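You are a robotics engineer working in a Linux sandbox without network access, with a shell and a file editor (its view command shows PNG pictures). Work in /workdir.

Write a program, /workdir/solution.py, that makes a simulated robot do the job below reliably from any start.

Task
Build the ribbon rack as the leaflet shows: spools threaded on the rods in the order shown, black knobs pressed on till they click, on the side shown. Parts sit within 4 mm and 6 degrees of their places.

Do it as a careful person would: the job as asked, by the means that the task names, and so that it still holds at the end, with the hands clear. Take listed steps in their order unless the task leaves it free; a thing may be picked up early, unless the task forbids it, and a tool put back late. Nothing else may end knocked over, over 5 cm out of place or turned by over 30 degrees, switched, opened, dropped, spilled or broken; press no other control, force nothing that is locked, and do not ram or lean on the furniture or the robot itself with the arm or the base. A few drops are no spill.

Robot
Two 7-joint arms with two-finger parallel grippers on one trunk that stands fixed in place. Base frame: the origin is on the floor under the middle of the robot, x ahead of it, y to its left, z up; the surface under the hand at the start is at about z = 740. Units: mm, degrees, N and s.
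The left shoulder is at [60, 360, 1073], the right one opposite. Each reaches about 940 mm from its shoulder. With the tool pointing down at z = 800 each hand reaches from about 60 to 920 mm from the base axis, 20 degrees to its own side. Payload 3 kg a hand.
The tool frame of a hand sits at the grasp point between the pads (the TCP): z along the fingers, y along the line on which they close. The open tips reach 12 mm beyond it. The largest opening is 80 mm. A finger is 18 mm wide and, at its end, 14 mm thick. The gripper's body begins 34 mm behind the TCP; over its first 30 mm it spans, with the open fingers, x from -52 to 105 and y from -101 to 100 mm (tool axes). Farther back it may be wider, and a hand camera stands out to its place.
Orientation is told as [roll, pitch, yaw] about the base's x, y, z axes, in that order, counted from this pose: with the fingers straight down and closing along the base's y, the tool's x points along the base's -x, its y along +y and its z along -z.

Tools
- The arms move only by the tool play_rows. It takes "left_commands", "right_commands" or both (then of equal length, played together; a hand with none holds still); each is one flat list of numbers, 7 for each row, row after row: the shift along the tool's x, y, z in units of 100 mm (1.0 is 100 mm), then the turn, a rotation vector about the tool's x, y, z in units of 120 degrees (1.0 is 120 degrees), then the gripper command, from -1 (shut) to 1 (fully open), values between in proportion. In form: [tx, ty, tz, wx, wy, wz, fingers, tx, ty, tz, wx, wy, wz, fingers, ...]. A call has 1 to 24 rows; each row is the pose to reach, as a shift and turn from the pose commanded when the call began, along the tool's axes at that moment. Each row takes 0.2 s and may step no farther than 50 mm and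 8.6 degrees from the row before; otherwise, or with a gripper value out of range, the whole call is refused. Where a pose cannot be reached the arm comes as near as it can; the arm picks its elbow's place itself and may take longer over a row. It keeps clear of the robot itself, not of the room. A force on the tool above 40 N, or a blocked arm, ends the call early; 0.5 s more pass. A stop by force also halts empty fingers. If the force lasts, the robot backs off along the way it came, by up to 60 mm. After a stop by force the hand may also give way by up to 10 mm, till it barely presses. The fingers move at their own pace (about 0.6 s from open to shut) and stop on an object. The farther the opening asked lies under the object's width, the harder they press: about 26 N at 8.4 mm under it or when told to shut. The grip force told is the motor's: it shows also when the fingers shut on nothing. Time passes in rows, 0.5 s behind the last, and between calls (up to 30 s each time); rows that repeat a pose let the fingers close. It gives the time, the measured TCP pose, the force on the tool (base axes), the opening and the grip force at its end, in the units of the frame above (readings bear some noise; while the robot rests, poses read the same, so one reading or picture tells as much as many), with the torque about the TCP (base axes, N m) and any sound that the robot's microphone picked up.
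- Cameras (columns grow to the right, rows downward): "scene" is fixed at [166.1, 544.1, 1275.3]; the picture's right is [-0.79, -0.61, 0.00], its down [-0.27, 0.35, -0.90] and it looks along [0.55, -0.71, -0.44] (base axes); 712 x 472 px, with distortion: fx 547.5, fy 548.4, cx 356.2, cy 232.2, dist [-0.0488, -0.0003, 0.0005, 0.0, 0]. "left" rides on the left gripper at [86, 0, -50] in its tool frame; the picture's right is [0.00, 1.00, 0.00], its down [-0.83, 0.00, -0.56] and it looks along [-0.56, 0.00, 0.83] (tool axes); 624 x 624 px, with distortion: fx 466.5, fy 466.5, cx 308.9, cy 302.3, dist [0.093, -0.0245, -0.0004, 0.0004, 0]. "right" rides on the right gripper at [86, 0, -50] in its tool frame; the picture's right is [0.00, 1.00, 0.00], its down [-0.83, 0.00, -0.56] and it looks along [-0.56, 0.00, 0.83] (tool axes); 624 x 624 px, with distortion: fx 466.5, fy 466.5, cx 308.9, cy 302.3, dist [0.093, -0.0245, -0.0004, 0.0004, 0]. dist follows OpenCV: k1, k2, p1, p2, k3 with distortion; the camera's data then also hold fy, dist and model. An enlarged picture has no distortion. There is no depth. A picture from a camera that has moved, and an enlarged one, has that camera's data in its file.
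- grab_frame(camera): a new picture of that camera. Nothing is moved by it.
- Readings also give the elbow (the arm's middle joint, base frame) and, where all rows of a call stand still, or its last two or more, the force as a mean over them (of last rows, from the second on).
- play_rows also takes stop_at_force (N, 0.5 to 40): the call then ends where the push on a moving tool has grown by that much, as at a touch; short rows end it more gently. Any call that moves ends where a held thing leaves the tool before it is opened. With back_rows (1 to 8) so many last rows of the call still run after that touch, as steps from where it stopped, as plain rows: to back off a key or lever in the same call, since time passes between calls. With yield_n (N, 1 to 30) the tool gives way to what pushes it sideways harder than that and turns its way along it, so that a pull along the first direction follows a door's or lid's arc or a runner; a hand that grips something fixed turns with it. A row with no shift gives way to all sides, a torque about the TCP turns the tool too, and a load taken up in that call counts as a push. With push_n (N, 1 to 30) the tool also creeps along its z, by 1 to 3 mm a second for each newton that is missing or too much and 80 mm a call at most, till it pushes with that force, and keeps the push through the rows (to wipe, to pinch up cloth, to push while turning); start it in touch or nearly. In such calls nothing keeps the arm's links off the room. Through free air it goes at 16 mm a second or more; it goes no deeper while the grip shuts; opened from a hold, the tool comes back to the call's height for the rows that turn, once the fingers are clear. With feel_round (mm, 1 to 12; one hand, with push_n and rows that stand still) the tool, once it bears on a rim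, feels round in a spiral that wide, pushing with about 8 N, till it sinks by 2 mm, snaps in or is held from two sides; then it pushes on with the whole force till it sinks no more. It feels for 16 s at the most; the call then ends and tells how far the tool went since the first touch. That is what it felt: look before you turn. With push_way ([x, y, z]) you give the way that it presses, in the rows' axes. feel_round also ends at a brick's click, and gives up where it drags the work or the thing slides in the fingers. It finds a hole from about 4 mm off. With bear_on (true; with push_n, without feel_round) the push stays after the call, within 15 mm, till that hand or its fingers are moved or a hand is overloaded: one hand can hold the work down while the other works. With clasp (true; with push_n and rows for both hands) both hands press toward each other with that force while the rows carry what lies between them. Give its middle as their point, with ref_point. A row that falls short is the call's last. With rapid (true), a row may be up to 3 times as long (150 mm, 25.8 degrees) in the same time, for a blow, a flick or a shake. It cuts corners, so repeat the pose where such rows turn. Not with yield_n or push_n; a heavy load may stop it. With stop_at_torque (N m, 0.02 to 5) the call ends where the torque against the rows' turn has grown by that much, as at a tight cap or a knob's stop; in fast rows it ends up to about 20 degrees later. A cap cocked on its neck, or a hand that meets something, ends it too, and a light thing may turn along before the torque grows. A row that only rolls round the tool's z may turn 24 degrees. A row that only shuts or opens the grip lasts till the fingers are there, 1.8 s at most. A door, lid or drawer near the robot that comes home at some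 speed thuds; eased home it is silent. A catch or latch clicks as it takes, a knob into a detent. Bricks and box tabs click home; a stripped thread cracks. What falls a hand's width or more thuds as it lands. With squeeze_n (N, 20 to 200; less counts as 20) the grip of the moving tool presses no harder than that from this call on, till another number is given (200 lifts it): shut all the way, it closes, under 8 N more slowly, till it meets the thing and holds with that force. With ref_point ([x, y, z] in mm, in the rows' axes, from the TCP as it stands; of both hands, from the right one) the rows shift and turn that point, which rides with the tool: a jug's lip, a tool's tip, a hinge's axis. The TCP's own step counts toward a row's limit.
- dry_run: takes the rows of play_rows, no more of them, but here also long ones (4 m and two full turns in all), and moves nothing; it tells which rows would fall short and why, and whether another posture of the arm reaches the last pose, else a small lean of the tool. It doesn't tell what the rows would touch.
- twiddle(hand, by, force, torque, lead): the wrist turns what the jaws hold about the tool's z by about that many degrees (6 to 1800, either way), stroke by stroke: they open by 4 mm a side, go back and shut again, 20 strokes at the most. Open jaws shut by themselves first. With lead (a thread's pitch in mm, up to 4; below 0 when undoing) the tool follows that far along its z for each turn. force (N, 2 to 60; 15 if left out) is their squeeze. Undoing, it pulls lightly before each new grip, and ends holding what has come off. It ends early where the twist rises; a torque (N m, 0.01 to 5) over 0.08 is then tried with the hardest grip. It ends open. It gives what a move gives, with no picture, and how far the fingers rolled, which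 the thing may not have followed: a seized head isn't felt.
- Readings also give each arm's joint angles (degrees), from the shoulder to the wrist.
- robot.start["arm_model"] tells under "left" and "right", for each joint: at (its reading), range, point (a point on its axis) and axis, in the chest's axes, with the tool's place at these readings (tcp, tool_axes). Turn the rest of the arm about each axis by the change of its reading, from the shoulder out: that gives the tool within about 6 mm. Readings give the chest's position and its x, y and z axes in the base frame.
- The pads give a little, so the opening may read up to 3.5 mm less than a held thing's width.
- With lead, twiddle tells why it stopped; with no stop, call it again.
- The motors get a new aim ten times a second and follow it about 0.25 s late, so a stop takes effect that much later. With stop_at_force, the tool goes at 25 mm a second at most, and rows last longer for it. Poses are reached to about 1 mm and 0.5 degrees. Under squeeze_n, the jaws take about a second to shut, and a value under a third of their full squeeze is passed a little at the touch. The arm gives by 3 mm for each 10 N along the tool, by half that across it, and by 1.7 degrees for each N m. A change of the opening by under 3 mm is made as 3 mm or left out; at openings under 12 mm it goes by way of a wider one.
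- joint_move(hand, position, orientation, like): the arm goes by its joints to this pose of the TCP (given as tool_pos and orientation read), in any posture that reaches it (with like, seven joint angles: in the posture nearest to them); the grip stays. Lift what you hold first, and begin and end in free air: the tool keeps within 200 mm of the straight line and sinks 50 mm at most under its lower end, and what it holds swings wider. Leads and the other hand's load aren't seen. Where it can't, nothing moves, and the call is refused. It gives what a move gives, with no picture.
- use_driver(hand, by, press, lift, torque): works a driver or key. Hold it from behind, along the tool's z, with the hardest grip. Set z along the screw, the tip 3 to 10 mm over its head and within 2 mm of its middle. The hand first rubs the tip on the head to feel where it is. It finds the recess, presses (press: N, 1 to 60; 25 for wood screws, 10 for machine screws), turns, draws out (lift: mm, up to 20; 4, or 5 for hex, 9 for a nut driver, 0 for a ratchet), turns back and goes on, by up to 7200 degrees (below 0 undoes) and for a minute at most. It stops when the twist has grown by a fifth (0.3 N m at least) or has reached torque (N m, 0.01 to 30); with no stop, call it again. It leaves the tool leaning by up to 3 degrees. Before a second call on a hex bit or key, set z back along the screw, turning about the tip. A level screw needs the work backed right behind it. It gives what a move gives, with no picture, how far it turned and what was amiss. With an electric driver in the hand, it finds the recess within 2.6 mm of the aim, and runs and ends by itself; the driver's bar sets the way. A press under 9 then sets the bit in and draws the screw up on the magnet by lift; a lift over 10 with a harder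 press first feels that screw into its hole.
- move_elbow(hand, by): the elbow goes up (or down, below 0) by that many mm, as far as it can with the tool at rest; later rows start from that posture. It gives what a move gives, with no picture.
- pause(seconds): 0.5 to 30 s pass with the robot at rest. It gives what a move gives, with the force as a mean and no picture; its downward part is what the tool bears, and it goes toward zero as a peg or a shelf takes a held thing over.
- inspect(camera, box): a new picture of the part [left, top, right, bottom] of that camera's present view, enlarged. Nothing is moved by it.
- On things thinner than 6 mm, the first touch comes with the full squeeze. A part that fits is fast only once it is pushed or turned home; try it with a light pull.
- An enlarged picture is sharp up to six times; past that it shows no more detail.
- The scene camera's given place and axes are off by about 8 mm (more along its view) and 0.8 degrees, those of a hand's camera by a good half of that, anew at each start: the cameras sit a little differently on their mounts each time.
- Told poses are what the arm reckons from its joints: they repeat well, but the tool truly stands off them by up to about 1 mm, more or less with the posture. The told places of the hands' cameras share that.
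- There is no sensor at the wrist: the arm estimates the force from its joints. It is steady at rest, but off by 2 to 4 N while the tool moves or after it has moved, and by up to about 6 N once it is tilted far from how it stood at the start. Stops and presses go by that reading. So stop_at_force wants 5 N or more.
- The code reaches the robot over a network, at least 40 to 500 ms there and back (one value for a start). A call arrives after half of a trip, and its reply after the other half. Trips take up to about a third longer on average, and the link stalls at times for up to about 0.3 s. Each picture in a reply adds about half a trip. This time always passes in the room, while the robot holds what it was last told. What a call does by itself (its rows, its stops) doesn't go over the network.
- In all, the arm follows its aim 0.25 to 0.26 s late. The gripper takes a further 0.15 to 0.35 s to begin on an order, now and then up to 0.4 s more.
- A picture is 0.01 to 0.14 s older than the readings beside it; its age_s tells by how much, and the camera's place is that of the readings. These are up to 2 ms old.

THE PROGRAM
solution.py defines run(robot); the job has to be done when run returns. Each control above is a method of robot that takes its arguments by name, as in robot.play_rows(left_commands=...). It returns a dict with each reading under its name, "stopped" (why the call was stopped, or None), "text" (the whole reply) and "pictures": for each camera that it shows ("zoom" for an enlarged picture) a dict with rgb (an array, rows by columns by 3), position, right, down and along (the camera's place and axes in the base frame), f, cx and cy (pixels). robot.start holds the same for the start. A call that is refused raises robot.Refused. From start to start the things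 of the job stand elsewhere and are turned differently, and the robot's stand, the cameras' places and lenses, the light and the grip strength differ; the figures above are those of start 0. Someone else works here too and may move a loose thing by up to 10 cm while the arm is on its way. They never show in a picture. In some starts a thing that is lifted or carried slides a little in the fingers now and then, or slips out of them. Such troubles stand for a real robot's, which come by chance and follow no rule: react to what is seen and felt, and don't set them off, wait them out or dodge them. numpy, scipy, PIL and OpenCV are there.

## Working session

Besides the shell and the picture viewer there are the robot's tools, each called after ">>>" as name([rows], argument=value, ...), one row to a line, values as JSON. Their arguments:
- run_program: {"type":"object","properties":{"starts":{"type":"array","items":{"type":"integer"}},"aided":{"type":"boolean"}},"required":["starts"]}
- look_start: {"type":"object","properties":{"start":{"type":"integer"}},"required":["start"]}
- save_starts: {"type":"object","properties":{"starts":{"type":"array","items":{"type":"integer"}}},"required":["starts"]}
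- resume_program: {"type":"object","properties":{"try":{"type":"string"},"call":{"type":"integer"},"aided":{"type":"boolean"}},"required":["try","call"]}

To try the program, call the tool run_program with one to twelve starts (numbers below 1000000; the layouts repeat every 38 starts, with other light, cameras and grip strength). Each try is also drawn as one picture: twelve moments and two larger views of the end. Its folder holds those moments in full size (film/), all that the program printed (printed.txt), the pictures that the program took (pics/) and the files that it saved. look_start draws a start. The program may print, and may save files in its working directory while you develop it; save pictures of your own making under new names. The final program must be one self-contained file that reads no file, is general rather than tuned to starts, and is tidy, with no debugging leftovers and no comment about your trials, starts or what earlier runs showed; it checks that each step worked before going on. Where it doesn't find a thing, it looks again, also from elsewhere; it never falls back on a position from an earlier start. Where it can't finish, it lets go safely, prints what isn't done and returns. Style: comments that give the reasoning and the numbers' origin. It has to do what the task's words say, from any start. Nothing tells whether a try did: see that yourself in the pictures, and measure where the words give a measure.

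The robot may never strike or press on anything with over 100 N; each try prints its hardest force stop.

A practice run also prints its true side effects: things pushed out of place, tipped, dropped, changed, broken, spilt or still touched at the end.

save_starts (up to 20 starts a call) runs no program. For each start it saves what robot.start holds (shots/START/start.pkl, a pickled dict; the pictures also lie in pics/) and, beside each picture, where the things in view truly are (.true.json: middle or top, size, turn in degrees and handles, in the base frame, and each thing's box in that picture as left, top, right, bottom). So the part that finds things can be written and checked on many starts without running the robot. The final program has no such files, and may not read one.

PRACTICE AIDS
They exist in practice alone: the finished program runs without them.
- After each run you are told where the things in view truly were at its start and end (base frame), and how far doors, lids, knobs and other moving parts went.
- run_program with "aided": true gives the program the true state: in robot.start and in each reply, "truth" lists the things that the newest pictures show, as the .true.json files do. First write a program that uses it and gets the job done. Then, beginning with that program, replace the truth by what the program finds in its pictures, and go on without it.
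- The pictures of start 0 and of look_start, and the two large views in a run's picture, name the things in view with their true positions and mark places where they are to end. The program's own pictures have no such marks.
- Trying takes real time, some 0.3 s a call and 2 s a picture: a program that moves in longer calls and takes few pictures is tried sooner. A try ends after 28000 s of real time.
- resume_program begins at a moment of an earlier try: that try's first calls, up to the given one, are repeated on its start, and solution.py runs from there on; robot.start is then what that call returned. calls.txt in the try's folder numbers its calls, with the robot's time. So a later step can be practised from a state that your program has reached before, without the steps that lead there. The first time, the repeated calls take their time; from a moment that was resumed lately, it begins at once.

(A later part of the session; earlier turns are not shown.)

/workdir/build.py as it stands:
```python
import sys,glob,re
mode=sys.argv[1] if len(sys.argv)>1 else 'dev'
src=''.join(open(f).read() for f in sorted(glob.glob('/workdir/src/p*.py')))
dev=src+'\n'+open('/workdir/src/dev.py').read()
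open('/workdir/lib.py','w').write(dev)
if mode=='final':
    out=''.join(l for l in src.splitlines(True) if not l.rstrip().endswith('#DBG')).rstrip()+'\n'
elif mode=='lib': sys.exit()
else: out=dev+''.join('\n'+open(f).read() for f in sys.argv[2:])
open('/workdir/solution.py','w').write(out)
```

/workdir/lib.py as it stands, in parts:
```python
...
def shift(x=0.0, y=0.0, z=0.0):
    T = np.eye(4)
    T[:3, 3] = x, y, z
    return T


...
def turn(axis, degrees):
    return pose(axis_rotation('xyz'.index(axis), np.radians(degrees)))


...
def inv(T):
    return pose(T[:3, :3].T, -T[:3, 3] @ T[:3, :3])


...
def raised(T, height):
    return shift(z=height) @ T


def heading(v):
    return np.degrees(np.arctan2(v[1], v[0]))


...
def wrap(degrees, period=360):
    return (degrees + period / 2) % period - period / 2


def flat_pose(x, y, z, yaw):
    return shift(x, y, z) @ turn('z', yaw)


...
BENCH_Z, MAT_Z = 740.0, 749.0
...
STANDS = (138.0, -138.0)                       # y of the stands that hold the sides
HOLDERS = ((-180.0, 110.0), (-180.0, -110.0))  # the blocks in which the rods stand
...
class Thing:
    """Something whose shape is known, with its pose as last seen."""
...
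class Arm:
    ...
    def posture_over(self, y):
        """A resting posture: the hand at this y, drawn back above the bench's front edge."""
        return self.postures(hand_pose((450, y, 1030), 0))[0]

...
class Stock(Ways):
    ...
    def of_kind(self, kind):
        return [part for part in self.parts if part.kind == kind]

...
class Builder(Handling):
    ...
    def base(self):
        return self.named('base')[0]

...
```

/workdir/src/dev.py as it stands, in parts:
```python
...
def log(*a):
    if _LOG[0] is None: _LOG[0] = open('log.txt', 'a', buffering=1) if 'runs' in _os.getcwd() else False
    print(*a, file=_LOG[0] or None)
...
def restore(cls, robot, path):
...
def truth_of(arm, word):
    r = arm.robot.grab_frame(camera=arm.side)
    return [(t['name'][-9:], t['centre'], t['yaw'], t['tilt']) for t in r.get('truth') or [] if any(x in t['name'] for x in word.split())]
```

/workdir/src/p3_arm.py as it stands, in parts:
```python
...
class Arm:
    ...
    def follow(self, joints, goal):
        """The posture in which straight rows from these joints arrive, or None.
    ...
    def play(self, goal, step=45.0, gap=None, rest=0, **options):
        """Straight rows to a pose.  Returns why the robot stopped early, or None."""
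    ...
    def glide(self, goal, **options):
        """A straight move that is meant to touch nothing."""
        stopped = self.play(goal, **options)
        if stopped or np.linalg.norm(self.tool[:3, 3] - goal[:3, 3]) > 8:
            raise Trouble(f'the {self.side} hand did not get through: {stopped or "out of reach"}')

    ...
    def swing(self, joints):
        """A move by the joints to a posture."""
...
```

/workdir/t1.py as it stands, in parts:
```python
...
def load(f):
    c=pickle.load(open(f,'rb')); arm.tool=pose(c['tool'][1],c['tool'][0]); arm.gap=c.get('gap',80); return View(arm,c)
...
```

```bash
cd /workdir && cat src/p6_stock.py src/p7_handling.py src/p8_steps.py
```

```text
# --------------------------------------------------------------------------
# Keeping track of the parts
# --------------------------------------------------------------------------

KIT = {'base': 1, 'spool': 10, 'rail': 2, 'knob': 2}       # the parts that lie about loose
# A label's colour over that of the card around it, which takes the light and the cast out.
LABELS = {'red': (0.88, 0.27, 0.36), 'orange': (1.07, 0.74, 0.47), 'yellow': (1.10, 1.14, 0.65),
          'green': (0.36, 0.83, 0.56), 'teal': (0.30, 0.93, 1.19), 'blue': (0.28, 0.46, 1.21),
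          'purple': (0.52, 0.31, 1.09), 'pink': (1.11, 0.87, 1.35), 'white': (1.16, 1.34, 1.77),
          'black': (0.20, 0.22, 0.28)}
# How far from where it was seen a part may be taken up again, as x, y, z and turns about them.
# Spools and knobs may lean over the mat's edge.
SPREADS = {'base': (4, 4, 0.7, 0.2, 0.2, 2), 'rail': (9, 4, 1, 1, 1, 2),
           'spool': (4, 4, 2, 6, 6, 0.01), 'knob': (3, 3, 3, 4, 12, 0.01),
           'side': (2, 2, 1, 1, 0.3, 0.5), 'rod': (2, 2, 1, 1.5, 1.5, 0.01),
           'loaded rod': (3, 3, 3, 2, 2, 2), 'layout': (4, 4, 4, 0.4, 0.4, 1)}
# The share of edges borne out: a part in plain view has over 0.8, a look-alike up to 0.65.
SURE, LIKELY = 0.72, 0.55


def label_colour(view, spool):
    """The name of the colour on the face that the view shows."""
    face = 10 * np.sign(carry(inv(spool.at), view.pose[:3, 3])[2])
    points = [carry(spool.at, ring(radius, face, 48)) for radius in (17, 25.4)]
    shown = view.shows(points[0]) & view.shows(points[1])
    if not shown.any():
        return None
    label, card = (view.colours(view.project(p[shown])[None])[0] for p in points)
    ratio = np.median((label + 5) / (card + 5), 0)
    log('    ratio', ratio)  #DBG
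    return min(LABELS, key=lambda name: np.linalg.norm(np.log(ratio / LABELS[name])))


def looks_right(edges, least):
    """Are the edges there, and has the thing the colour of its kind?"""
    view, thing = edges.view, edges.thing
    if edges.support < least:
        return False
    shade = np.median(view.colours(edges.pixels[None] * 0.7 + edges.pixels.mean(0) * 0.3)[0], 0)
    if thing.kind == 'knob':
        return shade.max() < 0.6 * np.median(view.image)
    if thing.kind == 'rail':
        # Wooden, and unlike a strip of the bench it does not run on beyond its ends.
        top = view.colour(carry(thing.at, [(x, 0, 20) for x in range(-70, 71, 10)]))
        ends = [carry(thing.at, [(end * 72, 0, 20), (end * 90, 0, 20)]) for end in (1, -1)]
        steps = [np.log((view.colour(end[:1]) + 10) / (view.colour(end[1:]) + 10))
                 for end in ends if view.shows(end).all()]
        return top[0] > 1.05 * top[2] and all(np.linalg.norm(step) > 0.15 for step in steps)
    return True


def lying_knob(middle, yaw):
    return axis_pose(middle, (np.cos(np.radians(yaw)), np.sin(np.radians(yaw)), 0)) @ shift(z=-14)


class Stock(Ways):
    """Finds the parts and keeps their places up to date."""

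    def __init__(self, robot):
        super().__init__(robot)
        self.mat = None
        self.built_in = dict.fromkeys(KIT, 0)      # parts that went into a loaded rod

    def named(self, name):
        return [part for part in self.parts if part.name == name]

    def of_kind(self, kind):
        return [part for part in self.parts if part.kind == kind]

    def in_the_way(self):
        """What may hide something from a camera."""
        return self.parts + [thing for thing in self.furniture if thing.kind in ('stand', 'holder')]

    def level_at(self, point):
        """The height of the mat, or of the bench beside it."""
        x, y, _ = carry(inv(self.mat.at), point)
        return MAT_Z if MAT_X[0] < x < MAT_X[1] and MAT_Y[0] < y < MAT_Y[1] else BENCH_Z

    def spot(self, view, kind):
        """Parts of this kind that the view shows and that are not known yet, as matched edges."""
        known = self.in_the_way()
        if kind == 'spool':
            guesses = [[T] for T in Plan(view, MAT_Z + 20).likely_places(kind, 10, [0], 12)]
        elif kind == 'knob':
            guesses = []
            for spot in Plan(view, MAT_Z + 10, known).dark_spots():
                x, y, _ = carry(inv(self.mat.at), spot)
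                if BENCH_FRONT - 10 < x < MAT_X[1] and abs(y) < MAT_Y[1] + 30 and len(guesses) < 8:
                    p = [*spot[:2], self.level_at(spot)]
                    guesses.append([raised(lying_knob(p, yaw), 12) for yaw in range(0, 360, 30)]
                                   + [shift(*p), raised(shift(*p), KNOB_LENGTH) @ turn('x', 180)])
        else:
            top = BASE_TOP if kind == 'base' else 20
            plan = Plan(view, MAT_Z + top, known)
            guesses = [[T] for T in plan.likely_places(kind, top, np.arange(-90, 90, 2.5), 6)]
        found = []
        for poses in guesses:
            if self.is_taken(Thing(kind, poses[0]), found):
                continue
            edges = max((fit(Thing(kind, T), view, known, SPREADS[kind]) for T in poses),
                        key=lambda edges: edges.support)
            log('   spot', kind, edges.thing.middle.round(1), 'support', round(edges.support, 2), 'share', round(edges.share, 2), looks_right(edges, SURE))  #DBG
            if edges.share > 0.6 and looks_right(edges, SURE) and not self.is_taken(edges.thing, found):
                found.append(edges)
        return found

    def is_taken(self, thing, found):
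        """Would the thing lie in another, or off the bench?"""
        others = self.in_the_way() + [edges.thing for edges in found]
        x, y, _ = carry(inv(self.mat.at), thing.middle)
        return (not (BENCH_FRONT - 15 < x < 190 and abs(y) < 560)
                or clearance(thing.middle[None], 0, others) < 3)

    def confirm(self, part, view, spread=None, frame=None):
        """Refit a part: True if it is there, False if it is gone, None if the view cannot tell."""
        before = part.at
        edges = fit(part, view, self.in_the_way(), spread or SPREADS[part.kind], frame)
        there = looks_right(edges, LIKELY) and (part.kind != 'spool' or label_colour(view, part) == part.name)
        log('   confirm', part.name, 'support', round(edges.support, 2), 'share', round(edges.share, 2), there, 'moved', untwist(inv(before) @ part.at).round(1), 'at', part.middle.round(1))  #DBG
        if not there or edges.share < 0.25:
            part.at = before
            return False if edges.share > 0.6 else None
        return True

    def take_stock(self, view):
        """Strike off the loose parts that are gone from their places, and add those that are new."""
        for part in list(self.parts):
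            if part.kind in KIT and not part.fitted and part in self.things():
                if Edges(view, part, self.in_the_way()).share > 0.8 and not self.confirm(part, view):
                    self.parts.remove(part)
        for kind in KIT:
            if self.missing(kind):
                for edges in self.spot(view, kind)[:self.missing(kind)]:
                    if kind == 'spool':
                        edges.thing.name = label_colour(view, edges.thing)
                        if self.named(edges.thing.name):
                            continue
                    self.parts.append(edges.thing)
                    log('   found', edges.thing.name, edges.thing.middle.round(1), round(heading(edges.thing.at[:3, 2 if kind == 'knob' else 0]), 1))  #DBG

    def missing(self, kind):
        return KIT[kind] - len(self.of_kind(kind)) - self.built_in[kind]

    # ---- the first look round

    def find_mat(self, view):
        """Place the mat by its edges, holders and stands, and with it the room."""
        places = Plan(view, MAT_Z + 6).likely_places('layout', 6, np.arange(-5, 5.5, 1), 4)
        fits = [fit(Thing('layout', T), view, [], SPREADS['layout']) for T in places]
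        best = max(fits, key=lambda edges: edges.support * min(edges.share, 0.4), default=None)
        log('   mat', np.round([(e.support, e.share) for e in fits], 2).tolist())  #DBG
        if best is None or best.support < 0.5 or best.share < 0.25:
            return False
        M = flat_pose(*best.thing.at[:2, 3], MAT_Z, heading(best.thing.at[:3, 0]))
        self.mat = Thing('mat', M)
        self.furniture = ([self.mat] + [Thing(kind, M) for kind in ('bench', 'room', 'cloths')]
                          + [Thing('stand', M @ shift(y=y)) for y in STANDS]
                          + [Thing('holder', M @ shift(x, y)) for x, y in HOLDERS])
        self.parts = ([Thing('side', M @ shift(y=y)) for y in STANDS]
                      + [Thing('rod', M @ shift(x, y)) for x, y in HOLDERS])
        for arm in self.arms:
            arm.parked = arm.posture_over(M[1, 3] + 420 * arm.outward)
        return True

    def calibrate(self, arm, views):
        """Find how the camera sits on the hand: each spool must lie at one place in all views."""
        spools, matches = [], []
        for view in views:
            for edges in self.spot(view, 'spool'):
                name = edges.thing.name = label_colour(view, edges.thing)
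                same = [spool for spool in spools if spool.name == name
                        and np.linalg.norm(spool.middle - edges.thing.middle) < 25]
                spools += [] if same else [edges.thing]
                # Keep the matched points where they are on the spool as it was first seen.
                edges.thing = (same or [edges.thing])[0]
                matches.append(edges)
        for _ in range(2):
            guesses = []
            for spool in spools:
                flat = angle_between(spool.at[:3, 2], Z_AXIS) < 3
                if flat:
                    spool.at = shift(*spool.middle[:2], MAT_Z + 10)
                guesses.append(Guess(spool, (9, 9, 0.5, 0.3, 0.3, 0.01) if flat else (9, 9, 5, 5, 5, 0.01)))
            adjust(guesses, matches, arm)
            log('  calibrated', arm.side, arm.mount, [round(float(np.median(np.abs(e.misses))), 2) for e in matches])  #DBG
            # A spool that was moved between two views does not fit, and is left out.
            matches = [edges for edges in matches if np.median(np.abs(edges.misses)) < 1]
        return len(matches) - len({edges.thing for edges in matches}) >= 4

    def viewpoints(self, arm):
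        """Poses that show the middle of the mat, and the arm's own half from several sides."""
        side = arm.outward
        return [[camera_pose(carry(self.mat.at, (x - back, side * y, 0)), distance, side * yaw, slant)
                 for back in (0, 30, 60)]
                for x, y, distance, yaw, slant in ((-135, 20, 390, 0, 20), (-80, 270, 350, 0, 24),
                                                   (-70, 270, 330, -50, 30), (-70, 270, 320, 60, 30),
                                                   (-100, 280, 230, 20, 20))]

    def first_look(self):
        """Find the mat, set up both cameras and take stock."""
        left, right = self.arms
        for arm, x, y in ((left, 640, -40), (right, 640, -40), (left, 660, 60), (right, 660, -140)):
            if self.go_to(arm, [camera_pose(np.array([x, y, MAT_Z]), 410, 0, 20)]):
                if self.find_mat(arm.look()):
                    break
        else:
            raise Trouble('the mat with the kit is nowhere to be seen')
        views = {}
        for arm in (arm, self.other(arm)):
            views[arm] = [arm.look() for poses in self.viewpoints(arm) if self.go_to(arm, poses)]
            if not self.calibrate(arm, views[arm]):
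                raise Trouble(f'the {arm.side} camera sees too few spools to be set up')
        self.find_mat(views[arm][0])
        for pair in itertools.zip_longest(views[left], views[right]):
            for view in filter(None, pair):
                self.take_stock(view)

    def look_round(self, kind, first=None):
        """Look over the whole mat again, till no part of this kind is missing."""
        for arm in sorted(self.arms, key=lambda arm: arm is not first):
            for poses in self.viewpoints(arm):
                if self.missing(kind) and self.go_to(arm, poses):
                    self.take_stock(arm.look())


# --------------------------------------------------------------------------
# Picking up and putting down
# --------------------------------------------------------------------------

HOVER = 75.0        # this far back from a grip, the camera looks right at it
LIFT = 35.0         # clears a stand, a holder and the parts that lie flat
TOUCH = 10.0        # N; well over what the arm's force reading errs by while it moves
WIDTHS = {'side': 12, 'rail': 12, 'spool': 56, 'knob': 24, 'loaded rod': 56}

# tool: the hand's pose in the part's frame.  Grips of one family leave the same ways of
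# putting the part down.
Grip = namedtuple('Grip', 'cost tool opening family')
# Postures at a part: drawn back along the fingers, and lifted straight up.
Station = namedtuple('Station', 'cost back above')


def blend(start, goal, share):
    return start @ twist(share * untwist(inv(start) @ goal))


class Handling(Stock):
    """Chooses grips, and carries parts without losing track of how they lie in the fingers."""

    def station(self, arm, part, at, grip, rise):
        """Can the arm grip the part at this pose, coming along the fingers, and lift it?"""
        tool, things = at @ grip.tool, self.things(part)
        ends = tool @ shift(z=-HOVER), raised(tool, rise)
        ground = [thing for thing in things if thing.kind in ('mat', 'bench')]
        rest = [thing for thing in things if thing not in ground]
        if hand_clearance(tool, grip.opening, ground + [Thing(part.kind, at)]) < 1.5:
            return None
        postures = list(arm.choices(tool, arm.joints, 3))
        gap = 15.0
        for end in ends if postures else ():
            for share in (0, 0.2, 0.4, 0.7, 1):
                gap = min(gap, hand_clearance(blend(tool, end, share), grip.opening, rest))
                if gap < 2:
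                    return None
        for joints in postures:
            way = [arm.follow(joints, end) for end in ends]
            if all(q is not None and self.arm_gap(arm, q, things, self.other(arm).parked) > 8
                   for q in [joints] + way):
                cost = np.mean([arm.awkwardness(q) for q in [joints] + way]) + 3 * (1 - gap / 15) ** 2
                return Station(cost, *way)
        return None

    def best_place(self, arm, part, grip, places, rise):
        """The easiest of the places (cost, pose) for a part so held, as (cost, pose, station)."""
        best = (np.inf, None, None)
        for cost, at in sorted(places, key=lambda place: place[0]):
            if cost > best[0] - 0.3:
                break
            station = self.station(arm, part, at, grip, rise)
            if station and cost + station.cost < best[0]:
                best = (cost + station.cost, at, station)
        return best

    def best_grip(self, part, grips, places, rise, arms=None):
        """The easiest way to take the part to one of the places, as (cost, arm, grip, station)."""
        best, placing = (np.inf, None, None, None), {}
        for grip in sorted(grips, key=lambda grip: grip.cost):
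            for arm in arms or self.arms:
                cost = grip.cost + placing.get((arm, grip.family), 0)
                station = cost < best[0] - 0.3 and self.station(arm, part, part.at, grip, LIFT)
                if station:
                    if (arm, grip.family) not in placing:
                        placing[arm, grip.family] = self.best_place(arm, part, grip, places, rise)[0]
                    cost = grip.cost + station.cost + placing[arm, grip.family]
                    if cost < best[0]:
                        best = (cost, arm, grip, station)
        return best

    def pick(self, part, grips, places, rise):
        """Take the part so that it can go to one of the places; returns the arm that has it."""
        arm = None
        for _ in range(4):
            cost, arm, grip, station = self.best_grip(part, grips(part), places, rise)
            if arm is None:
                raise OutOfReach(f'no grip takes the {part.name} to its place')
            log('pick', part.name, arm.side, 'cost', round(cost, 2), 'grip', grip.family, untwist(grip.tool).round(), 't', arm.reading['t'])  #DBG
            self.park(self.other(arm))
            if abs(arm.gap - grip.opening) > 3:
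                arm.set_fingers(grip.opening)
            self.travel(arm, station.back)
            # Someone may have moved things meanwhile.
            view, planned = arm.look(), part.at @ grip.tool
            there = self.confirm(part, view)
            self.take_stock(view)
            if not there or part not in self.parts:
                self.lose(part)
                raise Trouble(f'the {part.name} is not where it was')
            if (np.abs(untwist(inv(planned) @ part.at @ grip.tool)).max() < 8
                    and self.station(arm, part, part.at, grip, LIFT)):
                break
        else:
            raise Trouble(f'the {part.name} does not keep still')
        tool = part.at @ grip.tool
        arm.glide(tool @ shift(z=-45), step=30)
        if arm.play(tool, stop_at_force=TOUCH, rest=1):
            arm.glide(arm.tool @ shift(z=-HOVER))
            raise Trouble(f'the fingers met something on their way to the {part.name}')
        arm.in_hand = inv(arm.tool) @ part.at
        arm.set_fingers(0)
        # The pads give, so the opening reads up to 3.5 mm under the width.
        if not -4.5 < arm.gap - grip_width(part, arm.in_hand) < 1.5:
            arm.set_fingers(grip.opening)
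            arm.glide(arm.tool @ shift(z=-HOVER))
            raise Trouble(f'the fingers did not shut squarely on the {part.name}')
        arm.held, arm.grip = part, grip
        arm.glide(raised(arm.tool, LIFT), step=12)
        self.check_hold(arm, arm.look())
        return arm

    def lose(self, part):
        if part.kind in KIT and part in self.parts:
            self.parts.remove(part)

    def check_hold(self, arm, view):
        """See how the part lies in the fingers now; it may have slid or turned on the pads."""
        part = arm.held
        before = part.at = view.tool @ arm.in_hand
        if arm.gap < grip_width(part, arm.in_hand) - 5:
            raise Dropped(f'the {part.name} has slipped out of the fingers')
        for spread in ((2, 0.7, 2, 0.5, 2, 0.5), (7, 0.7, 7, 1, 12, 1)):
            part.at = before
            edges = fit(part, view, [], spread, view.tool)
            log('   hold', part.name, 'support', round(edges.support, 2), 'share', round(edges.share, 2), 'moved', untwist(inv(view.tool) @ part.at @ inv(arm.in_hand)).round(2))  #DBG
            if edges.support > 0.5:
                arm.in_hand = inv(view.tool) @ part.at
                return
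        part.at = before

    def bring(self, arm, places, rise):
        """Carry the held part to above the easiest of the places, and return that place."""
        grip = arm.grip._replace(tool=inv(arm.in_hand))
        _, at, station = self.best_place(arm, arm.held, grip, places, rise)
        if station is None:
            raise Trouble(f'as it lies in the fingers, the {arm.held.name} cannot reach its place')
        self.travel(arm, station.above)
        return at

    def let_go(self, arm):
        """Open the fingers as far as they were for the grip, and draw them back."""
        arm.held.at = arm.tool @ arm.in_hand
        arm.held = None
        arm.set_fingers(arm.grip.opening)
        arm.glide(arm.tool @ shift(z=-HOVER), step=15)


def grip_width(part, in_hand):
    """How wide the part is between the pads; a knob may be held by its two ends."""
    return KNOB_LENGTH if part.kind == 'knob' and abs(in_hand[1, 2]) > 0.7 else WIDTHS[part.kind]


def side_grips(_):
    # Over the side's centre of gravity, on solid wood, with the palm clear of its tall end.
    return [Grip(abs(lean) / 15, hand_pose((13, 0, 93), 0, lean), 34, lean)
            for lean in (0, 10, 20, -10, -20, -30)]


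def rail_grips(_):
    # The fingertips' corners stay 2 mm above the mat.
    return [Grip(abs(lean) / 20 + abs(x) / 25 + (opening < 26), hand_pose((x, 0, 2 + tip_depth(lean)), yaw, lean),
                 opening, (x, yaw, lean))
            for x in (0, 15, -15, 30, -30) for yaw in (0, 180) for lean in (0, -15, -30, -42, 15)
            for opening in (28, 20)]


def spool_grips(_):
    return [Grip(abs(lean) / 25 + (opening < 70), hand_pose((0, 0, tip_depth(lean) - 7.5), yaw, lean), opening, lean)
            for yaw in range(0, 360, 15) for lean in (0, 12, 22, -15, -30) for opening in (74, 65)]


def knob_grips(knob):
    """Across the head, from any angle to the knob's axis; round that axis, from above."""
    upright = axis_pose((0, 0, 0), knob.at[:3, 2])
    spins = [inv(pose(knob.at[:3, :3])) @ upright @ turn('z', 90 + spin)
             for spin in (range(0, 360, 30) if abs(knob.at[2, 2]) > 0.7 else (0, 180))]
    return [Grip(abs(abs(angle) - 50) / 40 + (angle < 0) + (opening < 36),
                 spin @ shift(z=8) @ turn('y', -angle) @ shift(z=-6.5), opening, angle)
            for spin in spins for angle in range(-170, 181, 10) for opening in (40, 32)]


def tip_depth(lean):
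    """How far the fingertips' lowest corner lies under the TCP."""
    return 12 * np.cos(np.radians(lean)) + 9 * abs(np.sin(np.radians(lean)))


# --------------------------------------------------------------------------
# The leaflet's steps
# --------------------------------------------------------------------------

class Builder(Handling):
    @property
    def base(self):
        return self.named('base')[0]

    def seat(self, arm, place, depth):
        """Lower the held part into a seat with half a millimetre of play all round."""
        part = arm.held
        for height in (depth + 4,):
            arm.settle(raised(self.base.at @ place, height) @ inv(arm.in_hand))
            view = arm.look()
            self.check_hold(arm, view)
            self.confirm(self.base, view, (1, 1, 0.5, 0.1, 0.1, 0.4))
            arm.settle(raised(self.base.at @ place, height) @ inv(arm.in_hand))
        goal = self.base.at @ place @ inv(arm.in_hand)
        stopped = arm.play(raised(goal, -3), step=3, stop_at_force=TOUCH)
        log('seat', stopped, 'left', (arm.tool[:3, 3] - goal[:3, 3]).round(2))  #DBG

    def fit_side(self, side, y):
        place = shift(0, y, SLOT_FLOOR)
        arm = self.pick(side, side_grips, [(0, self.base.at @ place)], 50)
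        aside = shift(y=-np.sign(y) * 28)
        self.bring(arm, [(0, self.base.at @ place @ aside @ shift(z=20))], 30)
        view = arm.look()
        self.check_hold(arm, view)
        self.confirm(self.base, view)
        self.seat(arm, place, BASE_TOP - SLOT_FLOOR)
        return arm
```

```bash
cd /workdir && cat src/dev.py x2.py x3.py vs.py sheet.py tab.py; ls runs
```

```text
import pickle as _pk, os as _os, time as _time
np.set_printoptions(precision=2, suppress=True, linewidth=200)
_LOG = [None]
def log(*a):
    if _LOG[0] is None: _LOG[0] = open('log.txt', 'a', buffering=1) if 'runs' in _os.getcwd() else False
    print(*a, file=_LOG[0] or None)
def extras(r):
    ex = {k: v for k, v in r.items() if not k.startswith(('left_', 'right_', 'chest', 'left joints', 'right joints')) and k not in ('t', 'text', 'truth', 'pictures') and v is not None and not k.startswith('stopped in')}
    if 'stopped' in ex: ex['stopped'] = ex['stopped'][:110]
    return ex or ''

def draw(view, matches, scale=1, crop=False):
    from PIL import Image, ImageDraw
    im = np.clip(view.image, 0, 255); im = (im / 255) ** 0.75 * 255
    im = Image.fromarray(im.astype(np.uint8)); im = im.resize((im.width * scale, im.height * scale), Image.BICUBIC); d = ImageDraw.Draw(im)
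    allp = []
    for e in matches:
        if not len(e.points): continue
        ok = (e.weights > 0.5) & (np.abs(e.misses) < 1.5)
        for p, g in zip((e.pixels + 0.5) * scale, ok):
            d.rectangle([p[0] - .7, p[1] - .7, p[0] + .7, p[1] + .7], fill=(0, 255, 0) if g else (255, 0, 255))
        p = (e.pixels.mean(0) + .5) * scale; allp.append(e.pixels * scale)
        d.text(tuple(p), f'{e.thing.name[:6]} {e.support:.2f}', fill=(255, 255, 0), stroke_width=1, stroke_fill=(0, 0, 0), font_size=13)
    if crop and allp:
        P = np.vstack(allp); c = (P.min(0) + P.max(0)) / 2; h = (P.max(0) - P.min(0)).max() / 2 + 20
        im = im.crop((int(c[0] - h), int(c[1] - h), int(c[0] + h), int(c[1] + h)))
    return im

_N = [0]
def save_view(arm, reply):
    _N[0] += 1
    c = dict(reply['pictures']['zoom']); c['rgb'] = cv2.imencode('.png', np.asarray(c['rgb']))[1]
    c.update(tool=arm.tool, gap=arm.gap, side=arm.side, mount=arm.mount.copy(), truth=reply.get('truth'), call=getattr(arm.robot, '_n', None),
             reading={k: v for k, v in reply.items() if k not in ('pictures', 'truth')}, held=arm.held and (arm.held.kind, arm.held.name, arm.in_hand))
    _pk.dump(c, open(f'v{_N[0]:03d}.pkl', 'wb'))
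    d = untwist(arm.tool @ inv(arm.aim)); log(f'  view v{_N[0]:03d} call', c['call'], 'seen-aim', (arm.tool[:3, 3] - arm.aim[:3, 3]).round(2), d[3:].round(2))
class FakeArm:
    def __init__(s, side): s.mount = np.zeros(6); s.side = side; s.held = None
def load_view(f, arms=None):
    c = _pk.load(open(f, 'rb')); c['rgb'] = cv2.imdecode(c['rgb'], 1)
    arm = FakeArm(c['side']) if arms is None else arms.setdefault(c['side'], FakeArm(c['side']))
    if arms is None: arm.mount = c['mount']
    arm.tool, arm.gap = c['tool'], c['gap']
    v = View(arm, c); v.raw = c
    return v

def checkpoint(w, name):
    robot = w.robot; n = robot._n
    w.robot = None
    for a in w.arms: a.robot = None; a.reading = {k: v for k, v in a.reading.items() if k != 'pictures'}
    _pk.dump(w.__dict__ | {'_dump': _plain(w)} if 0 else _plain(w), open(f'state_{name}.pkl', 'wb'))
    w.robot = robot
    for a in w.arms: a.robot = robot
    log('CHECKPOINT', name, 'call', n); print('checkpoint', name, 'call', n)
def _plain(w):
    import io
    class P(_pk.Pickler):
        def persistent_id(s, o):
            return o.__name__ if isinstance(o, type) and o.__name__ in globals() and o.__module__ == __name__ else None
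    b = io.BytesIO(); P(b).dump(w.__dict__); return b.getvalue()
def restore(cls, robot, path):
    import io
    class U(_pk.Unpickler):
        def persistent_load(s, n): return globals()[n]
    w = cls.__new__(cls); w.__dict__.update(U(io.BytesIO(_pk.load(open(path, 'rb')))).load()); w.robot = robot
    for a in w.arms:
        a.robot = robot
        if not hasattr(a, 'aim'): a.aim = a.tool
    return w
def truth_of(arm, word):
    r = arm.robot.grab_frame(camera=arm.side)
    return [(t['name'][-9:], t['centre'], t['yaw'], t['tilt']) for t in r.get('truth') or [] if any(x in t['name'] for x in word.split())]
def run(robot):
    w=Builder(robot)
    w.first_look()
    checkpoint(w,'survey')
    arm=w.fit_side(w.of_kind('side')[0],SLOT_Y)
    arm.look()
    checkpoint(w,'side1')
    w.let_go(arm); arm.look()
    arm=w.fit_side(w.of_kind('side')[1],-SLOT_Y)
    arm.look()
    checkpoint(w,'side2')
    w.let_go(arm); arm.look()
def run(robot):
    w=restore(Builder,robot,'/workdir/runs/010_start2/state_side1.pkl')
    L,R=w.arms; arm=L
    log(truth_of(arm,'base side'))
    T=raised(arm.aim,1)
    arm.glide(T)
    c=w.base.middle
    for d,a in [((-25,0,0),0),((-25,-20,0),0),((-15,0,0),6),((-25,0,0),0)]:
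        arm.glide(shift(*d)@shift(*c)@turn('z',a)@shift(*-c)@T,step=4,rest=1); log(d,a,truth_of(arm,'base side'))
        w.check_hold(arm,arm.look())
    w.let_go(arm)
    w.confirm(w.base,arm.look(),(15,15,1,.2,.2,5))
    arm.set_fingers(0)
    M=w.mat.at
    for y in (100,):
      w.go_to(arm,[M@hand_pose((60,y,250),0,60)])
      for z in (260,190):
        arm.glide(M@hand_pose((100,y,z),0,60))
        arm.play(M@hand_pose((170,y,z),0,60),step=3,stop_at_force=6)
        log('LEAFLET',z,carry(inv(M)@arm.tool,[(9,0,12),(-9,0,12)]))
        arm.look()
        arm.glide(M@hand_pose((100,y,z),0,60))
import sys,glob
from lib import *
from sheet import sheet
cols,size=int(sys.argv[1]),int(sys.argv[2]); fs=sys.argv[3:]
sheet([load_view(f).raw['rgb'] for f in fs],'v/a.png',cols,size,[f[-22:-4] for f in fs])
import sys,pickle,glob,numpy as np
from PIL import Image, ImageDraw
def sheet(ims,out,cols=3,size=None,labels=None):
    ims=[Image.fromarray(np.asarray(i).astype(np.uint8)) if not isinstance(i,Image.Image) else i.convert('RGB') for i in ims]
    if size: ims=[i.resize((size,int(size*i.height/i.width)),Image.LANCZOS) for i in ims]
    w=max(i.width for i in ims);h=max(i.height for i in ims)
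    W=Image.new('RGB',(w*min(cols,len(ims)),h*((len(ims)+cols-1)//cols)))
    for k,i in enumerate(ims):
        W.paste(i,((k%cols)*w,(k//cols)*h))
        if labels: ImageDraw.Draw(W).text(((k%cols)*w+4,(k//cols)*h+2),str(labels[k]),fill=(255,255,0),font_size=16,stroke_width=1,stroke_fill=(0,0,0))
    W.save(out)
if __name__=='__main__':
    cols,size=int(sys.argv[1]),int(sys.argv[2]); fs=sys.argv[3:]
    sheet([pickle.load(open(f,'rb'))['rgb'] if f.endswith('pkl') else Image.open(f) for f in fs],'v/a.png',cols,size or None,[f.split('/')[-1][:-4] for f in fs])
import json,pickle,collections
import numpy as np
allt=collections.defaultdict(list)
for s in range(40):
    th={}
    for c in ['scene','left','right']:
        for t in json.load(open(f'shots/{s}/pics/000_{c}.true.json'))['things']:
            th[(t['name'],tuple(t['centre']))]=t
    st=pickle.load(open(f'shots/{s}/start.pkl','rb'))
    print(s,'L',st['left_tool_pos'],st['left_orientation'],'R',st['right_tool_pos'],st['right_orientation'],len(th), 'chest',st['chest position'])
    for k,t in th.items():
        allt[t['name']].append((s,t['centre'],t['yaw'],t['tilt'],t['size']))
for n,l in allt.items():
    print(n,len(l),l[0][4])
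    print('   ',' '.join(f"{s}:({c[0]:.0f},{c[1]:.0f},{c[2]:.0f}|{y:.0f}"+(f"|T{t})" if t else ')') for s,c,y,t,z in l))
003_start12
004_start2
005_start2
006_start2
007_start2
008_start0
009_start2
010_start2
011_start2
012_start2
```

View /workdir/start0/pics/000_scene.png

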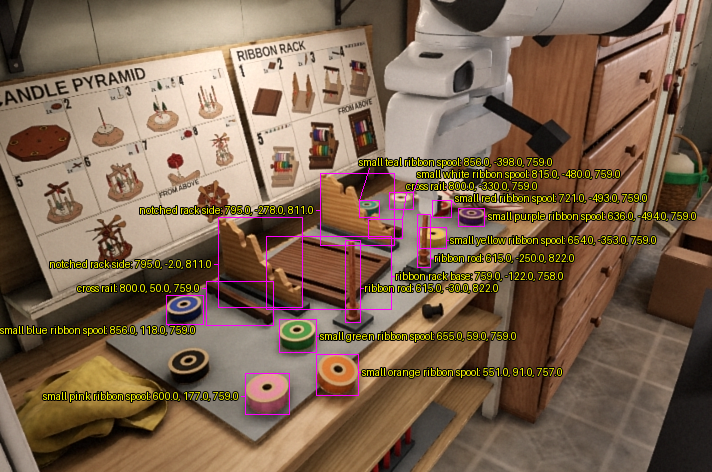

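```bash
cd /workdir && cat > x4.py <<'E'
def run(robot):
    w=restore(Builder,robot,'/workdir/runs/010_start2/state_side1.pkl')
    L,R=w.arms; arm=L
    arm.glide(raised(arm.aim,1)); 
    arm.swing(arm.follow(arm.joints,arm.tool))
    T0=arm.tool; z0=T0[2,3]
    for d in [(0,0,0),(0,1,0),(0,-1.6,0),(0,2.3,0),(1,0,0),(-1.6,0,0),(2.3,0,0),(0,0,0.6),(0,0,-1.1),(1.5,1.5,0.7)]:
        arm.glide(raised(T0,18),step=8)
        arm.swing(arm.follow(arm.joints,raised(T0,18)))
        T=shift(d[0],d[1],0)@T0@turn('z',d[2])
        arm.glide(raised(T,18),rest=1)
        s=arm.play(raised(T,-4),step=3,stop_at_force=10)
        log('TRY',d,'left',(arm.tool[:3,3]-T[:3,3]).round(1),truth_of(arm,'base'))
        if arm.tool[2,3]>z0+3:
            arm.play(arm.aim,rest=3,push_n=12,feel_round=4)
            log('  FEEL left',(arm.tool[:3,3]-T[:3,3]).round(1),truth_of(arm,'base'))
        if arm.tool[2,3]<z0+3: T0=arm.tool.copy(); T0[2,3]=z0
E
python3 build.py dev x4.py
```

```text
(no output)
```

>>> resume_program(try="010_start2", call=49, aided=true)

```text
start 2: the program ran to its end; ended at 198 s after 62 calls; force stops 0; side effects: ribbon side is still touched; picture: runs/013_start2/film.png
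truly, at the start (base frame, mm): ribbon rack base middle [765.0, -43.0, 758.0], turned -89.0 degrees; notched rack side middle [788.0, 95.0, 811.0], turned -89.0 degrees; cross rail middle [793.0, 147.0, 759.0], turned -1.0 degrees; ribbon rod middle [609.0, 65.0, 822.0], turned -89.0 degrees; small red ribbon spool middle [760.0, -301.0, 759.0], turned -89.0 degrees; small orange ribbon spool middle [715.0, 222.0, 759.0], turned 9.0 degrees; small yellow ribbon spool middle [633.0, -276.0, 759.0], turned 94.0 degrees; small green ribbon spool middle [610.0, 184.0, 759.0], turned 49.0 degrees; small teal ribbon spool middle [854.0, -300.0, 759.0], turned -89.0 degrees; notched rack side middle [792.0, -181.0, 811.0], turned -89.0 degrees; cross rail middle [797.0, -233.0, 759.0], turned 3.0 degrees; ribbon rod middle [611.0, -155.0, 822.0], turned -89.0 degrees; small blue ribbon spool middle [848.0, 216.0, 759.0], turned -89.0 degrees; small purple ribbon spool middle [650.0, -360.0, 759.0], turned 175.0 degrees; small pink ribbon spool middle [620.0, 286.0, 759.0], turned 92.0 degrees; small white ribbon spool middle [738.0, -389.0, 759.0], turned 124.0 degrees
truly, at the end (base frame, mm): ribbon rack base middle [764.0, -43.0, 758.0], turned -89.0 degrees; notched rack side middle [764.0, 18.0, 816.0], turned -89.0 degrees; cross rail middle [793.0, 147.0, 759.0], turned -1.0 degrees; ribbon rod middle [609.0, 65.0, 822.0], turned -89.0 degrees; small red ribbon spool middle [760.0, -301.0, 759.0], turned -89.0 degrees; small orange ribbon spool middle [715.0, 222.0, 759.0], turned 9.0 degrees; small yellow ribbon spool middle [633.0, -276.0, 759.0], turned 94.0 degrees; small green ribbon spool middle [610.0, 184.0, 759.0], turned 49.0 degrees; small teal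 ribbon spool middle [854.0, -300.0, 759.0], turned -89.0 degrees; notched rack side middle [792.0, -181.0, 811.0], turned -89.0 degrees; cross rail middle [797.0, -233.0, 759.0], turned 3.0 degrees; ribbon rod middle [611.0, -155.0, 822.0], turned -89.0 degrees; small blue ribbon spool middle [848.0, 216.0, 759.0], turned -89.0 degrees; small purple ribbon spool middle [650.0, -361.0, 759.0], turned 175.0 degrees; small pink ribbon spool middle [620.0, 286.0, 759.0], turned 92.0 degrees; small white ribbon spool middle [738.0, -390.0, 759.0], turned 124.0 degrees
```

```bash
cd /workdir && grep -E "TRY|FEEL|feel" runs/013_start2/log.txt | cut -c1-420; grep -c . runs/013_start2/log.txt; sed -n 1,12p runs/013_start2/log.txt | cut -c1-260
```

```text
TRY (0, 0, 0) left [0.4 0.  0.2] [('rack base', [765.0, -43.0, 758.0], -89.0, 0)]
TRY (0, 1, 0) left [ 0.  -0.4  0.1] [('rack base', [765.0, -43.0, 758.0], -89.0, 0)]
TRY (0, -1.6, 0) left [0.  0.3 0. ] [('rack base', [765.0, -43.0, 758.0], -89.0, 0)]
TRY (0, 2.3, 0) left [ 0.2 -0.5 -0.2] [('rack base', [765.0, -42.0, 758.0], -89.0, 0)]
TRY (1, 0, 0) left [-0.6 -0.5 12.1] [('rack base', [765.0, -42.0, 758.0], -89.0, 0)]
  rows left [777.8  20.7 844.9] err [ 1.9  0.5 11.9 -0.  -0.1 -0.1] F [-1.9 -0.3  1.2] gap 11.8 [27 56 -2 68 -5 47 31] {'push_n': 12, 'feel_round': 4} {'stopped': 'stopped in row 4 (left hand): it sank and bears again, or is held from two sides; the commanded pose is now th', 'the left tool went since the first touch': [0.3, 0.5, -12.0]}
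  FEEL left [-0.3  0.   0. ] [('rack base', [765.0, -41.0, 758.0], -89.0, 0)]
TRY (-1.6, 0, 0) left [ 0.4  0.1 -0.1] [('rack base', [765.0, -41.0, 758.0], -89.0, 0)]
TRY (2.3, 0, 0) left [-0.1  0.2 13.3] [('rack base', [765.0, -41.0, 758.0], -89.0, 0)]
  rows left [781.2  18.1 852.7] err [-1.2 -3.   5.8 -0.1 -3.3 -0.4] F [-5.4  1.7  8.9] gap 11.8 [29 55 -3 70 -7 42 33] {'push_n': 12, 'feel_round': 4} {'the left tool went since the first touch': [1.0, -2.8, -5.3]}
  FEEL left [ 2.3 -2.7  7.8] [('rack base', [766.0, -43.0, 758.0], -88.0, 0)]
TRY (0, 0, 0.6) left [-0.1 -0.7  9. ] [('rack base', [765.0, -42.0, 758.0], -90.0, 0)]
  rows left [771.8  19.5 850.1] err [ 5.4 -0.6  2.8  0.  -0.7  1.1] F [ 3.3 -0.6  6.4] gap 11.8 [28 54 -2 72 -6 44 30] {'push_n': 12, 'feel_round': 4} {'the left tool went since the first touch': [-5.1, -0.8, -4.1]}
  FEEL left [-4.8 -1.3  5.2] [('rack base', [764.0, -42.0, 758.0], -91.0, 0)]
TRY (0, 0, -1.1) left [ 0.8 -0.1 12.7] [('rack base', [764.0, -42.0, 758.0], -89.0, 0)]
  rows left [775.3  16.9 843.3] err [ 4.8 -3.7 13.6 -0.7 -0.2  1.1] F [-1.9  1.6  1.7] gap 11.8 [28 56 -2 67 -6 47 32] {'push_n': 12, 'feel_round': 4} {'stopped': 'stopped in row 4 (left hand): it sank and bears again, or is held from two sides; the commanded pose is now th', 'the left tool went since the first touch': [-2.1, -4.0, -14.0]}
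  FEEL left [-1.3 -3.9 -1.6] [('rack base', [764.0, -44.0, 758.0], -89.0, 0)]
TRY (1.5, 1.5, 0.7) left [ 0.1  0.1 12.4] [('rack base', [764.0, -44.0, 758.0], -89.0, 0)]
  rows left [776.9  18.1 844.2] err [ 2.4 -0.6 12.9  0.4  0.3 -0.3] F [-1.1 -0.4  0.8] gap 11.8 [28 57 -2 67 -5 48 31] {'push_n': 12, 'feel_round': 4} {'stopped': 'stopped in row 4 (left hand): it sank and bears again, or is held from two sides; the commanded pose is now th', 'the left tool went since the first touch': [-0.2, -0.2, -13.2]}
  FEEL left [ 0.1 -0.3 -0.7] [('rack base', [764.0, -43.0, 758.0], -89.0, 0)]
62
  rows left [776.5  19.6 844.9] err [ 0.1  0.3  2.1 -0.1 -0.3 -0. ] F [-2.8 -0.5 -0.8] gap 11.8 [27 56 -1 68 -5 47 30]  
  swing left [776.5  19.6 844.9] err [-0.  -0.   0.   0.1  0.  -0. ] gap 11.8 [27 56 -1 68 -5 47 30] dq 0.1 t 84.1 
  rows left [776.3  19.8 862.6] err [ 0.2  0.2  0.3 -0.   0.1 -0. ] F [-1.  -0.4 -1.4] gap 11.8 [27 54 -1 68 -5 48 30]  
  swing left [776.4  19.8 862.6] err [ 0.1  0.2  0.3 -0.   0.1 -0. ] gap 11.8 [27 54 -1 68 -5 48 30] dq 0.1 t 86.6 
  rows left [776.4  19.7 862.6] err [ 0.2  0.1  0.3 -0.   0.1 -0. ] F [-1.  -0.4 -1.3] gap 11.8 [27 54 -1 68 -5 48 30]  
  rows left [776.9  19.6 845.1] err [-1.2 -0.  -4.1 -0.1 -0.  -0. ] F [-1.8 -1.2  2.1] gap 11.8 [27 56 -1 68 -5 47 30] {'stop_at_force': 10} {'stopped': 'stopped in row 8 (left hand): the force on the tool changed by as much as was asked; the commanded pose no
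TRY (0, 0, 0) left [0.4 0.  0.2] [('rack base', [765.0, -43.0, 758.0], -89.0, 0)]
  rows left [776.7  20.1 862.4] err [ 0.3  0.5  0.5  0.1  0.1 -0. ] F [-0.6 -0.6 -0.9] gap 11.8 [27 54 -1 68 -5 48 30]  
  swing left [776.8  20.  862.4] err [ 0.2  0.4  0.5  0.1  0.1 -0. ] gap 11.8 [27 54 -1 68 -5 48 30] dq 0.2 t 93.6 
  rows left [777.   21.4 863.3] err [-0.2  0.8 -0.4  0.1  0.1 -0. ] F [-0.6 -1.4 -0.9] gap 11.8 [27 54 -1 68 -5 48 30]  
  rows left [776.9  20.2 845. ] err [-0.7 -0.4 -4.   0.2  0.   0. ] F [-0.4 -0.3  7.8] gap 11.8 [27 56 -1 68 -5 47 30] {'stop_at_force': 10} 
TRY (0, 1, 0) left [ 0.  -0.4  0.1] [('rack base', [765.0, -43.0, 758.0], -89.0, 0)]
```

```bash
cd /workdir
cat > off.py <<'E'
import json,pickle
from lib import *
class Fake:
    def __init__(s,st): s.start=st; s._n=0
def truths(s):
    th={}
    for c in ['scene','left','right']:
        for t in json.load(open(f'/workdir/shots/{s}/pics/000_{c}.true.json'))['things']:
            th[(t['name'],tuple(t['centre']))]=t
    return list(th.values())
def make(s):
    st=pickle.load(open(f'/workdir/shots/{s}/start.pkl','rb')); st.setdefault('stopped',None)
    w=Builder(Fake(st)); th=truths(s)
    sides=sorted([t for t in th if 'side' in t['name']],key=lambda t:-t['centre'][1])
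    a,b=(np.array(t['centre']) for t in sides)
    M=flat_pose(*((a+b)/2)[:2],MAT_Z,heading(a-b)-90)
    w.mat=Thing('mat',M)
    w.furniture=([w.mat]+[Thing(k,M) for k in ('bench','room','cloths')]+[Thing('stand',M@shift(y=y)) for y in STANDS]+[Thing('holder',M@shift(x,y)) for x,y in HOLDERS])
    w.parts=([Thing('side',M@shift(y=y)) for y in STANDS]+[Thing('rod',M@shift(x,y)) for x,y in HOLDERS])
    for t in th:
        c=t['centre']
        if 'base' in t['name']:
            yaw=wrap(t['yaw']+90+45,180)-45
            yaw=yaw-180 if yaw>45 else yaw
            w.parts.append(Thing('base',flat_pose(c[0],c[1],MAT_Z,yaw))); w.true_yaw=t['yaw']
        if 'rail' in t['name']: w.parts.append(Thing('rail',flat_pose(c[0],c[1],c[2]-10,t['yaw'])))
        if 'spool' in t['name']: w.parts.append(Thing('spool',shift(*c),t['name'].split()[1]))
    for arm in w.arms:
        arm.parked=arm.posture_over(M[1,3]+420*arm.outward)
        arm.reading=dict(arm.reading); arm.reading[arm.side+'_joint angles']=arm.parked.tolist()
    return w
if __name__=='__main__':
    for s in range(38):
        w=make(s); M=w.mat.at; B=inv(M)@w.base.at
        print(s,'M',M[:2,3].round(),round(heading(M[:3,0])),'base',B[:2,3].round(),round(heading(B[:3,0])),w.true_yaw,'rails',[((inv(M)@r.at)[:2,3].round().astype(int).tolist(),round(heading((inv(M)@r.at)[:3,0]))) for r in w.of_kind('rail')])
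E
python3 build.py lib; python3 off.py
```

```text
0 M [ 795. -140.] 0 base [-36.  18.] 7 97.0 rails [([5, 190], -2), ([5, -190], 2)]
1 M [757. -31.] 0 base [-25.   0.] 0 -90.0 rails [([5, 190], -2), ([5, -190], 2)]
2 M [790. -43.] 1 base [-25.   0.] 0 -89.0 rails [([6, 190], -2), ([4, -190], 2)]
3 M [795. -90.] 0 base [-25.   0.] 0 -90.0 rails [([5, 190], -2), ([40, -200], 177)]
4 M [795. -90.] 0 base [-25.   0.] 0 -90.0 rails [([18, 177], 10), ([5, -190], 2)]
5 M [799. -34.] 1 base [-25.  -1.] 0 -89.0 rails [([6, 190], -2), ([5, -190], 2)]
6 M [745.  10.] 0 base [-25.   0.] 0 -90.0 rails [([-106, 173], 1), ([5, -190], 2)]
7 M [750.  13.] 0 base [-24.  -0.] 0 -90.0 rails [([5, 190], -2), ([5, -190], 2)]
8 M [791.  56.] 1 base [-25.   0.] 0 -89.0 rails [([5, 190], -2), ([5, -190], 2)]
9 M [793.  68.] 1 base [-49.  -6.] 2 93.0 rails [([-94, 178], 178), ([-60, -177], 170)]
10 M [795.  10.] 0 base [-25.   0.] 0 -90.0 rails [([5, 190], -2), ([5, -190], 2)]
11 M [748.   2.] 0 base [-25.  -0.] 0 -90.0 rails [([5, 190], -2), ([5, -190], 2)]
12 M [745.  10.] 0 base [22.  3.] -82 8.0 rails [([5, 190], -2), ([5, -190], 2)]
13 M [753.   7.] -1 base [26. 21.] -3 -94.0 rails [([5, 190], -2), ([-29, -184], -172)]
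14 M [ 738. -142.] 0 base [-24.   0.] 0 -90.0 rails [([43, 187], -5), ([-79, -197], -175)]
15 M [750.   5.] 0 base [-25.  -0.] 0 -90.0 rails [([5, 190], -2), ([4, -190], 2)]
16 M [742. -38.] 2 base [-25.  -0.] 0 -88.0 rails [([-99, 178], 5), ([36, -189], 175)]
17 M [784.  51.] -1 base [-25.  -1.] 0 -91.0 rails [([-121, 169], -4), ([5, -190], 2)]
18 M [795. -90.] 0 base [-25.   0.] 0 -90.0 rails [([-191, 153], 7), ([-76, -192], 170)]
19 M [795.  60.] 0 base [-25.   0.] 0 -90.0 rails [([5, 190], -2), ([5, -190], 2)]
20 M [795.  60.] 0 base [-25.   0.] 0 -90.0 rails [([5, 190], -2), ([0, -202], 5)]
21 M [795. -40.] 0 base [23. 13.] -88 -178.0 rails [([5, 190], -2), ([-137, -179], -171)]
22 M [754.  14.] -1 base [-25.   0.] 0 -91.0 rails [([5, 190], -2), ([5, -190], 2)]
23 M [795. -40.] 0 base [-25.   0.] 0 -90.0 rails [([-191, 216], 62), ([5, -190], 2)]
24 M [795.  10.] 0 base [-25.   0.] 0 -90.0 rails [([5, 190], -2), ([5, -190], 2)]
25 M [795. -40.] 0 base [-25.   0.] 0 -90.0 rails [([5, 190], -2), ([5, -190], 2)]
26 M [795. -40.] 0 base [ 19. -10.] -91 -1.0 rails [([5, 190], -2), ([5, -190], 2)]
27 M [793.  54.] -1 base [-25.   1.] 0 -91.0 rails [([39, 186], 179), ([5, -190], 2)]
28 M [790. -97.] 1 base [-25.   0.] 0 -89.0 rails [([-68, 173], -180), ([4, -190], 2)]
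29 M [790. -36.] -1 base [-25.  -0.] 0 -91.0 rails [([4, 190], -2), ([5, -190], 2)]
30 M [745.  10.] 0 base [ 5. 24.] 6 -84.0 rails [([-65, 249], -11), ([5, -190], 2)]
31 M [745. -90.] 0 base [-25.   0.] 0 -90.0 rails [([5, 190], -2), ([5, -190], 2)]
32 M [ 735. -132.] 1 base [-25.   1.] 0 -89.0 rails [([5, 190], -2), ([5, -189], 2)]
33 M [745. -90.] 0 base [-25.   0.] 0 -90.0 rails [([45, 212], 37), ([25, -173], -1)]
34 M [746. -91.] 1 base [-25.  -1.] 0 -89.0 rails [([5, 190], -2), ([-30, -178], 180)]
35 M [795.  10.] 0 base [-11. -14.] -8 82.0 rails [([5, 190], -2), ([5, -190], 2)]
36 M [738. -44.] 1 base [-25.   0.] 0 -89.0 rails [([5, 190], -2), ([4, -190], 2)]
37 M [ 745. -140.] 0 base [-25.   0.] 0 -90.0 rails [([5, 190], -2), ([-73, -194], 1)]
```

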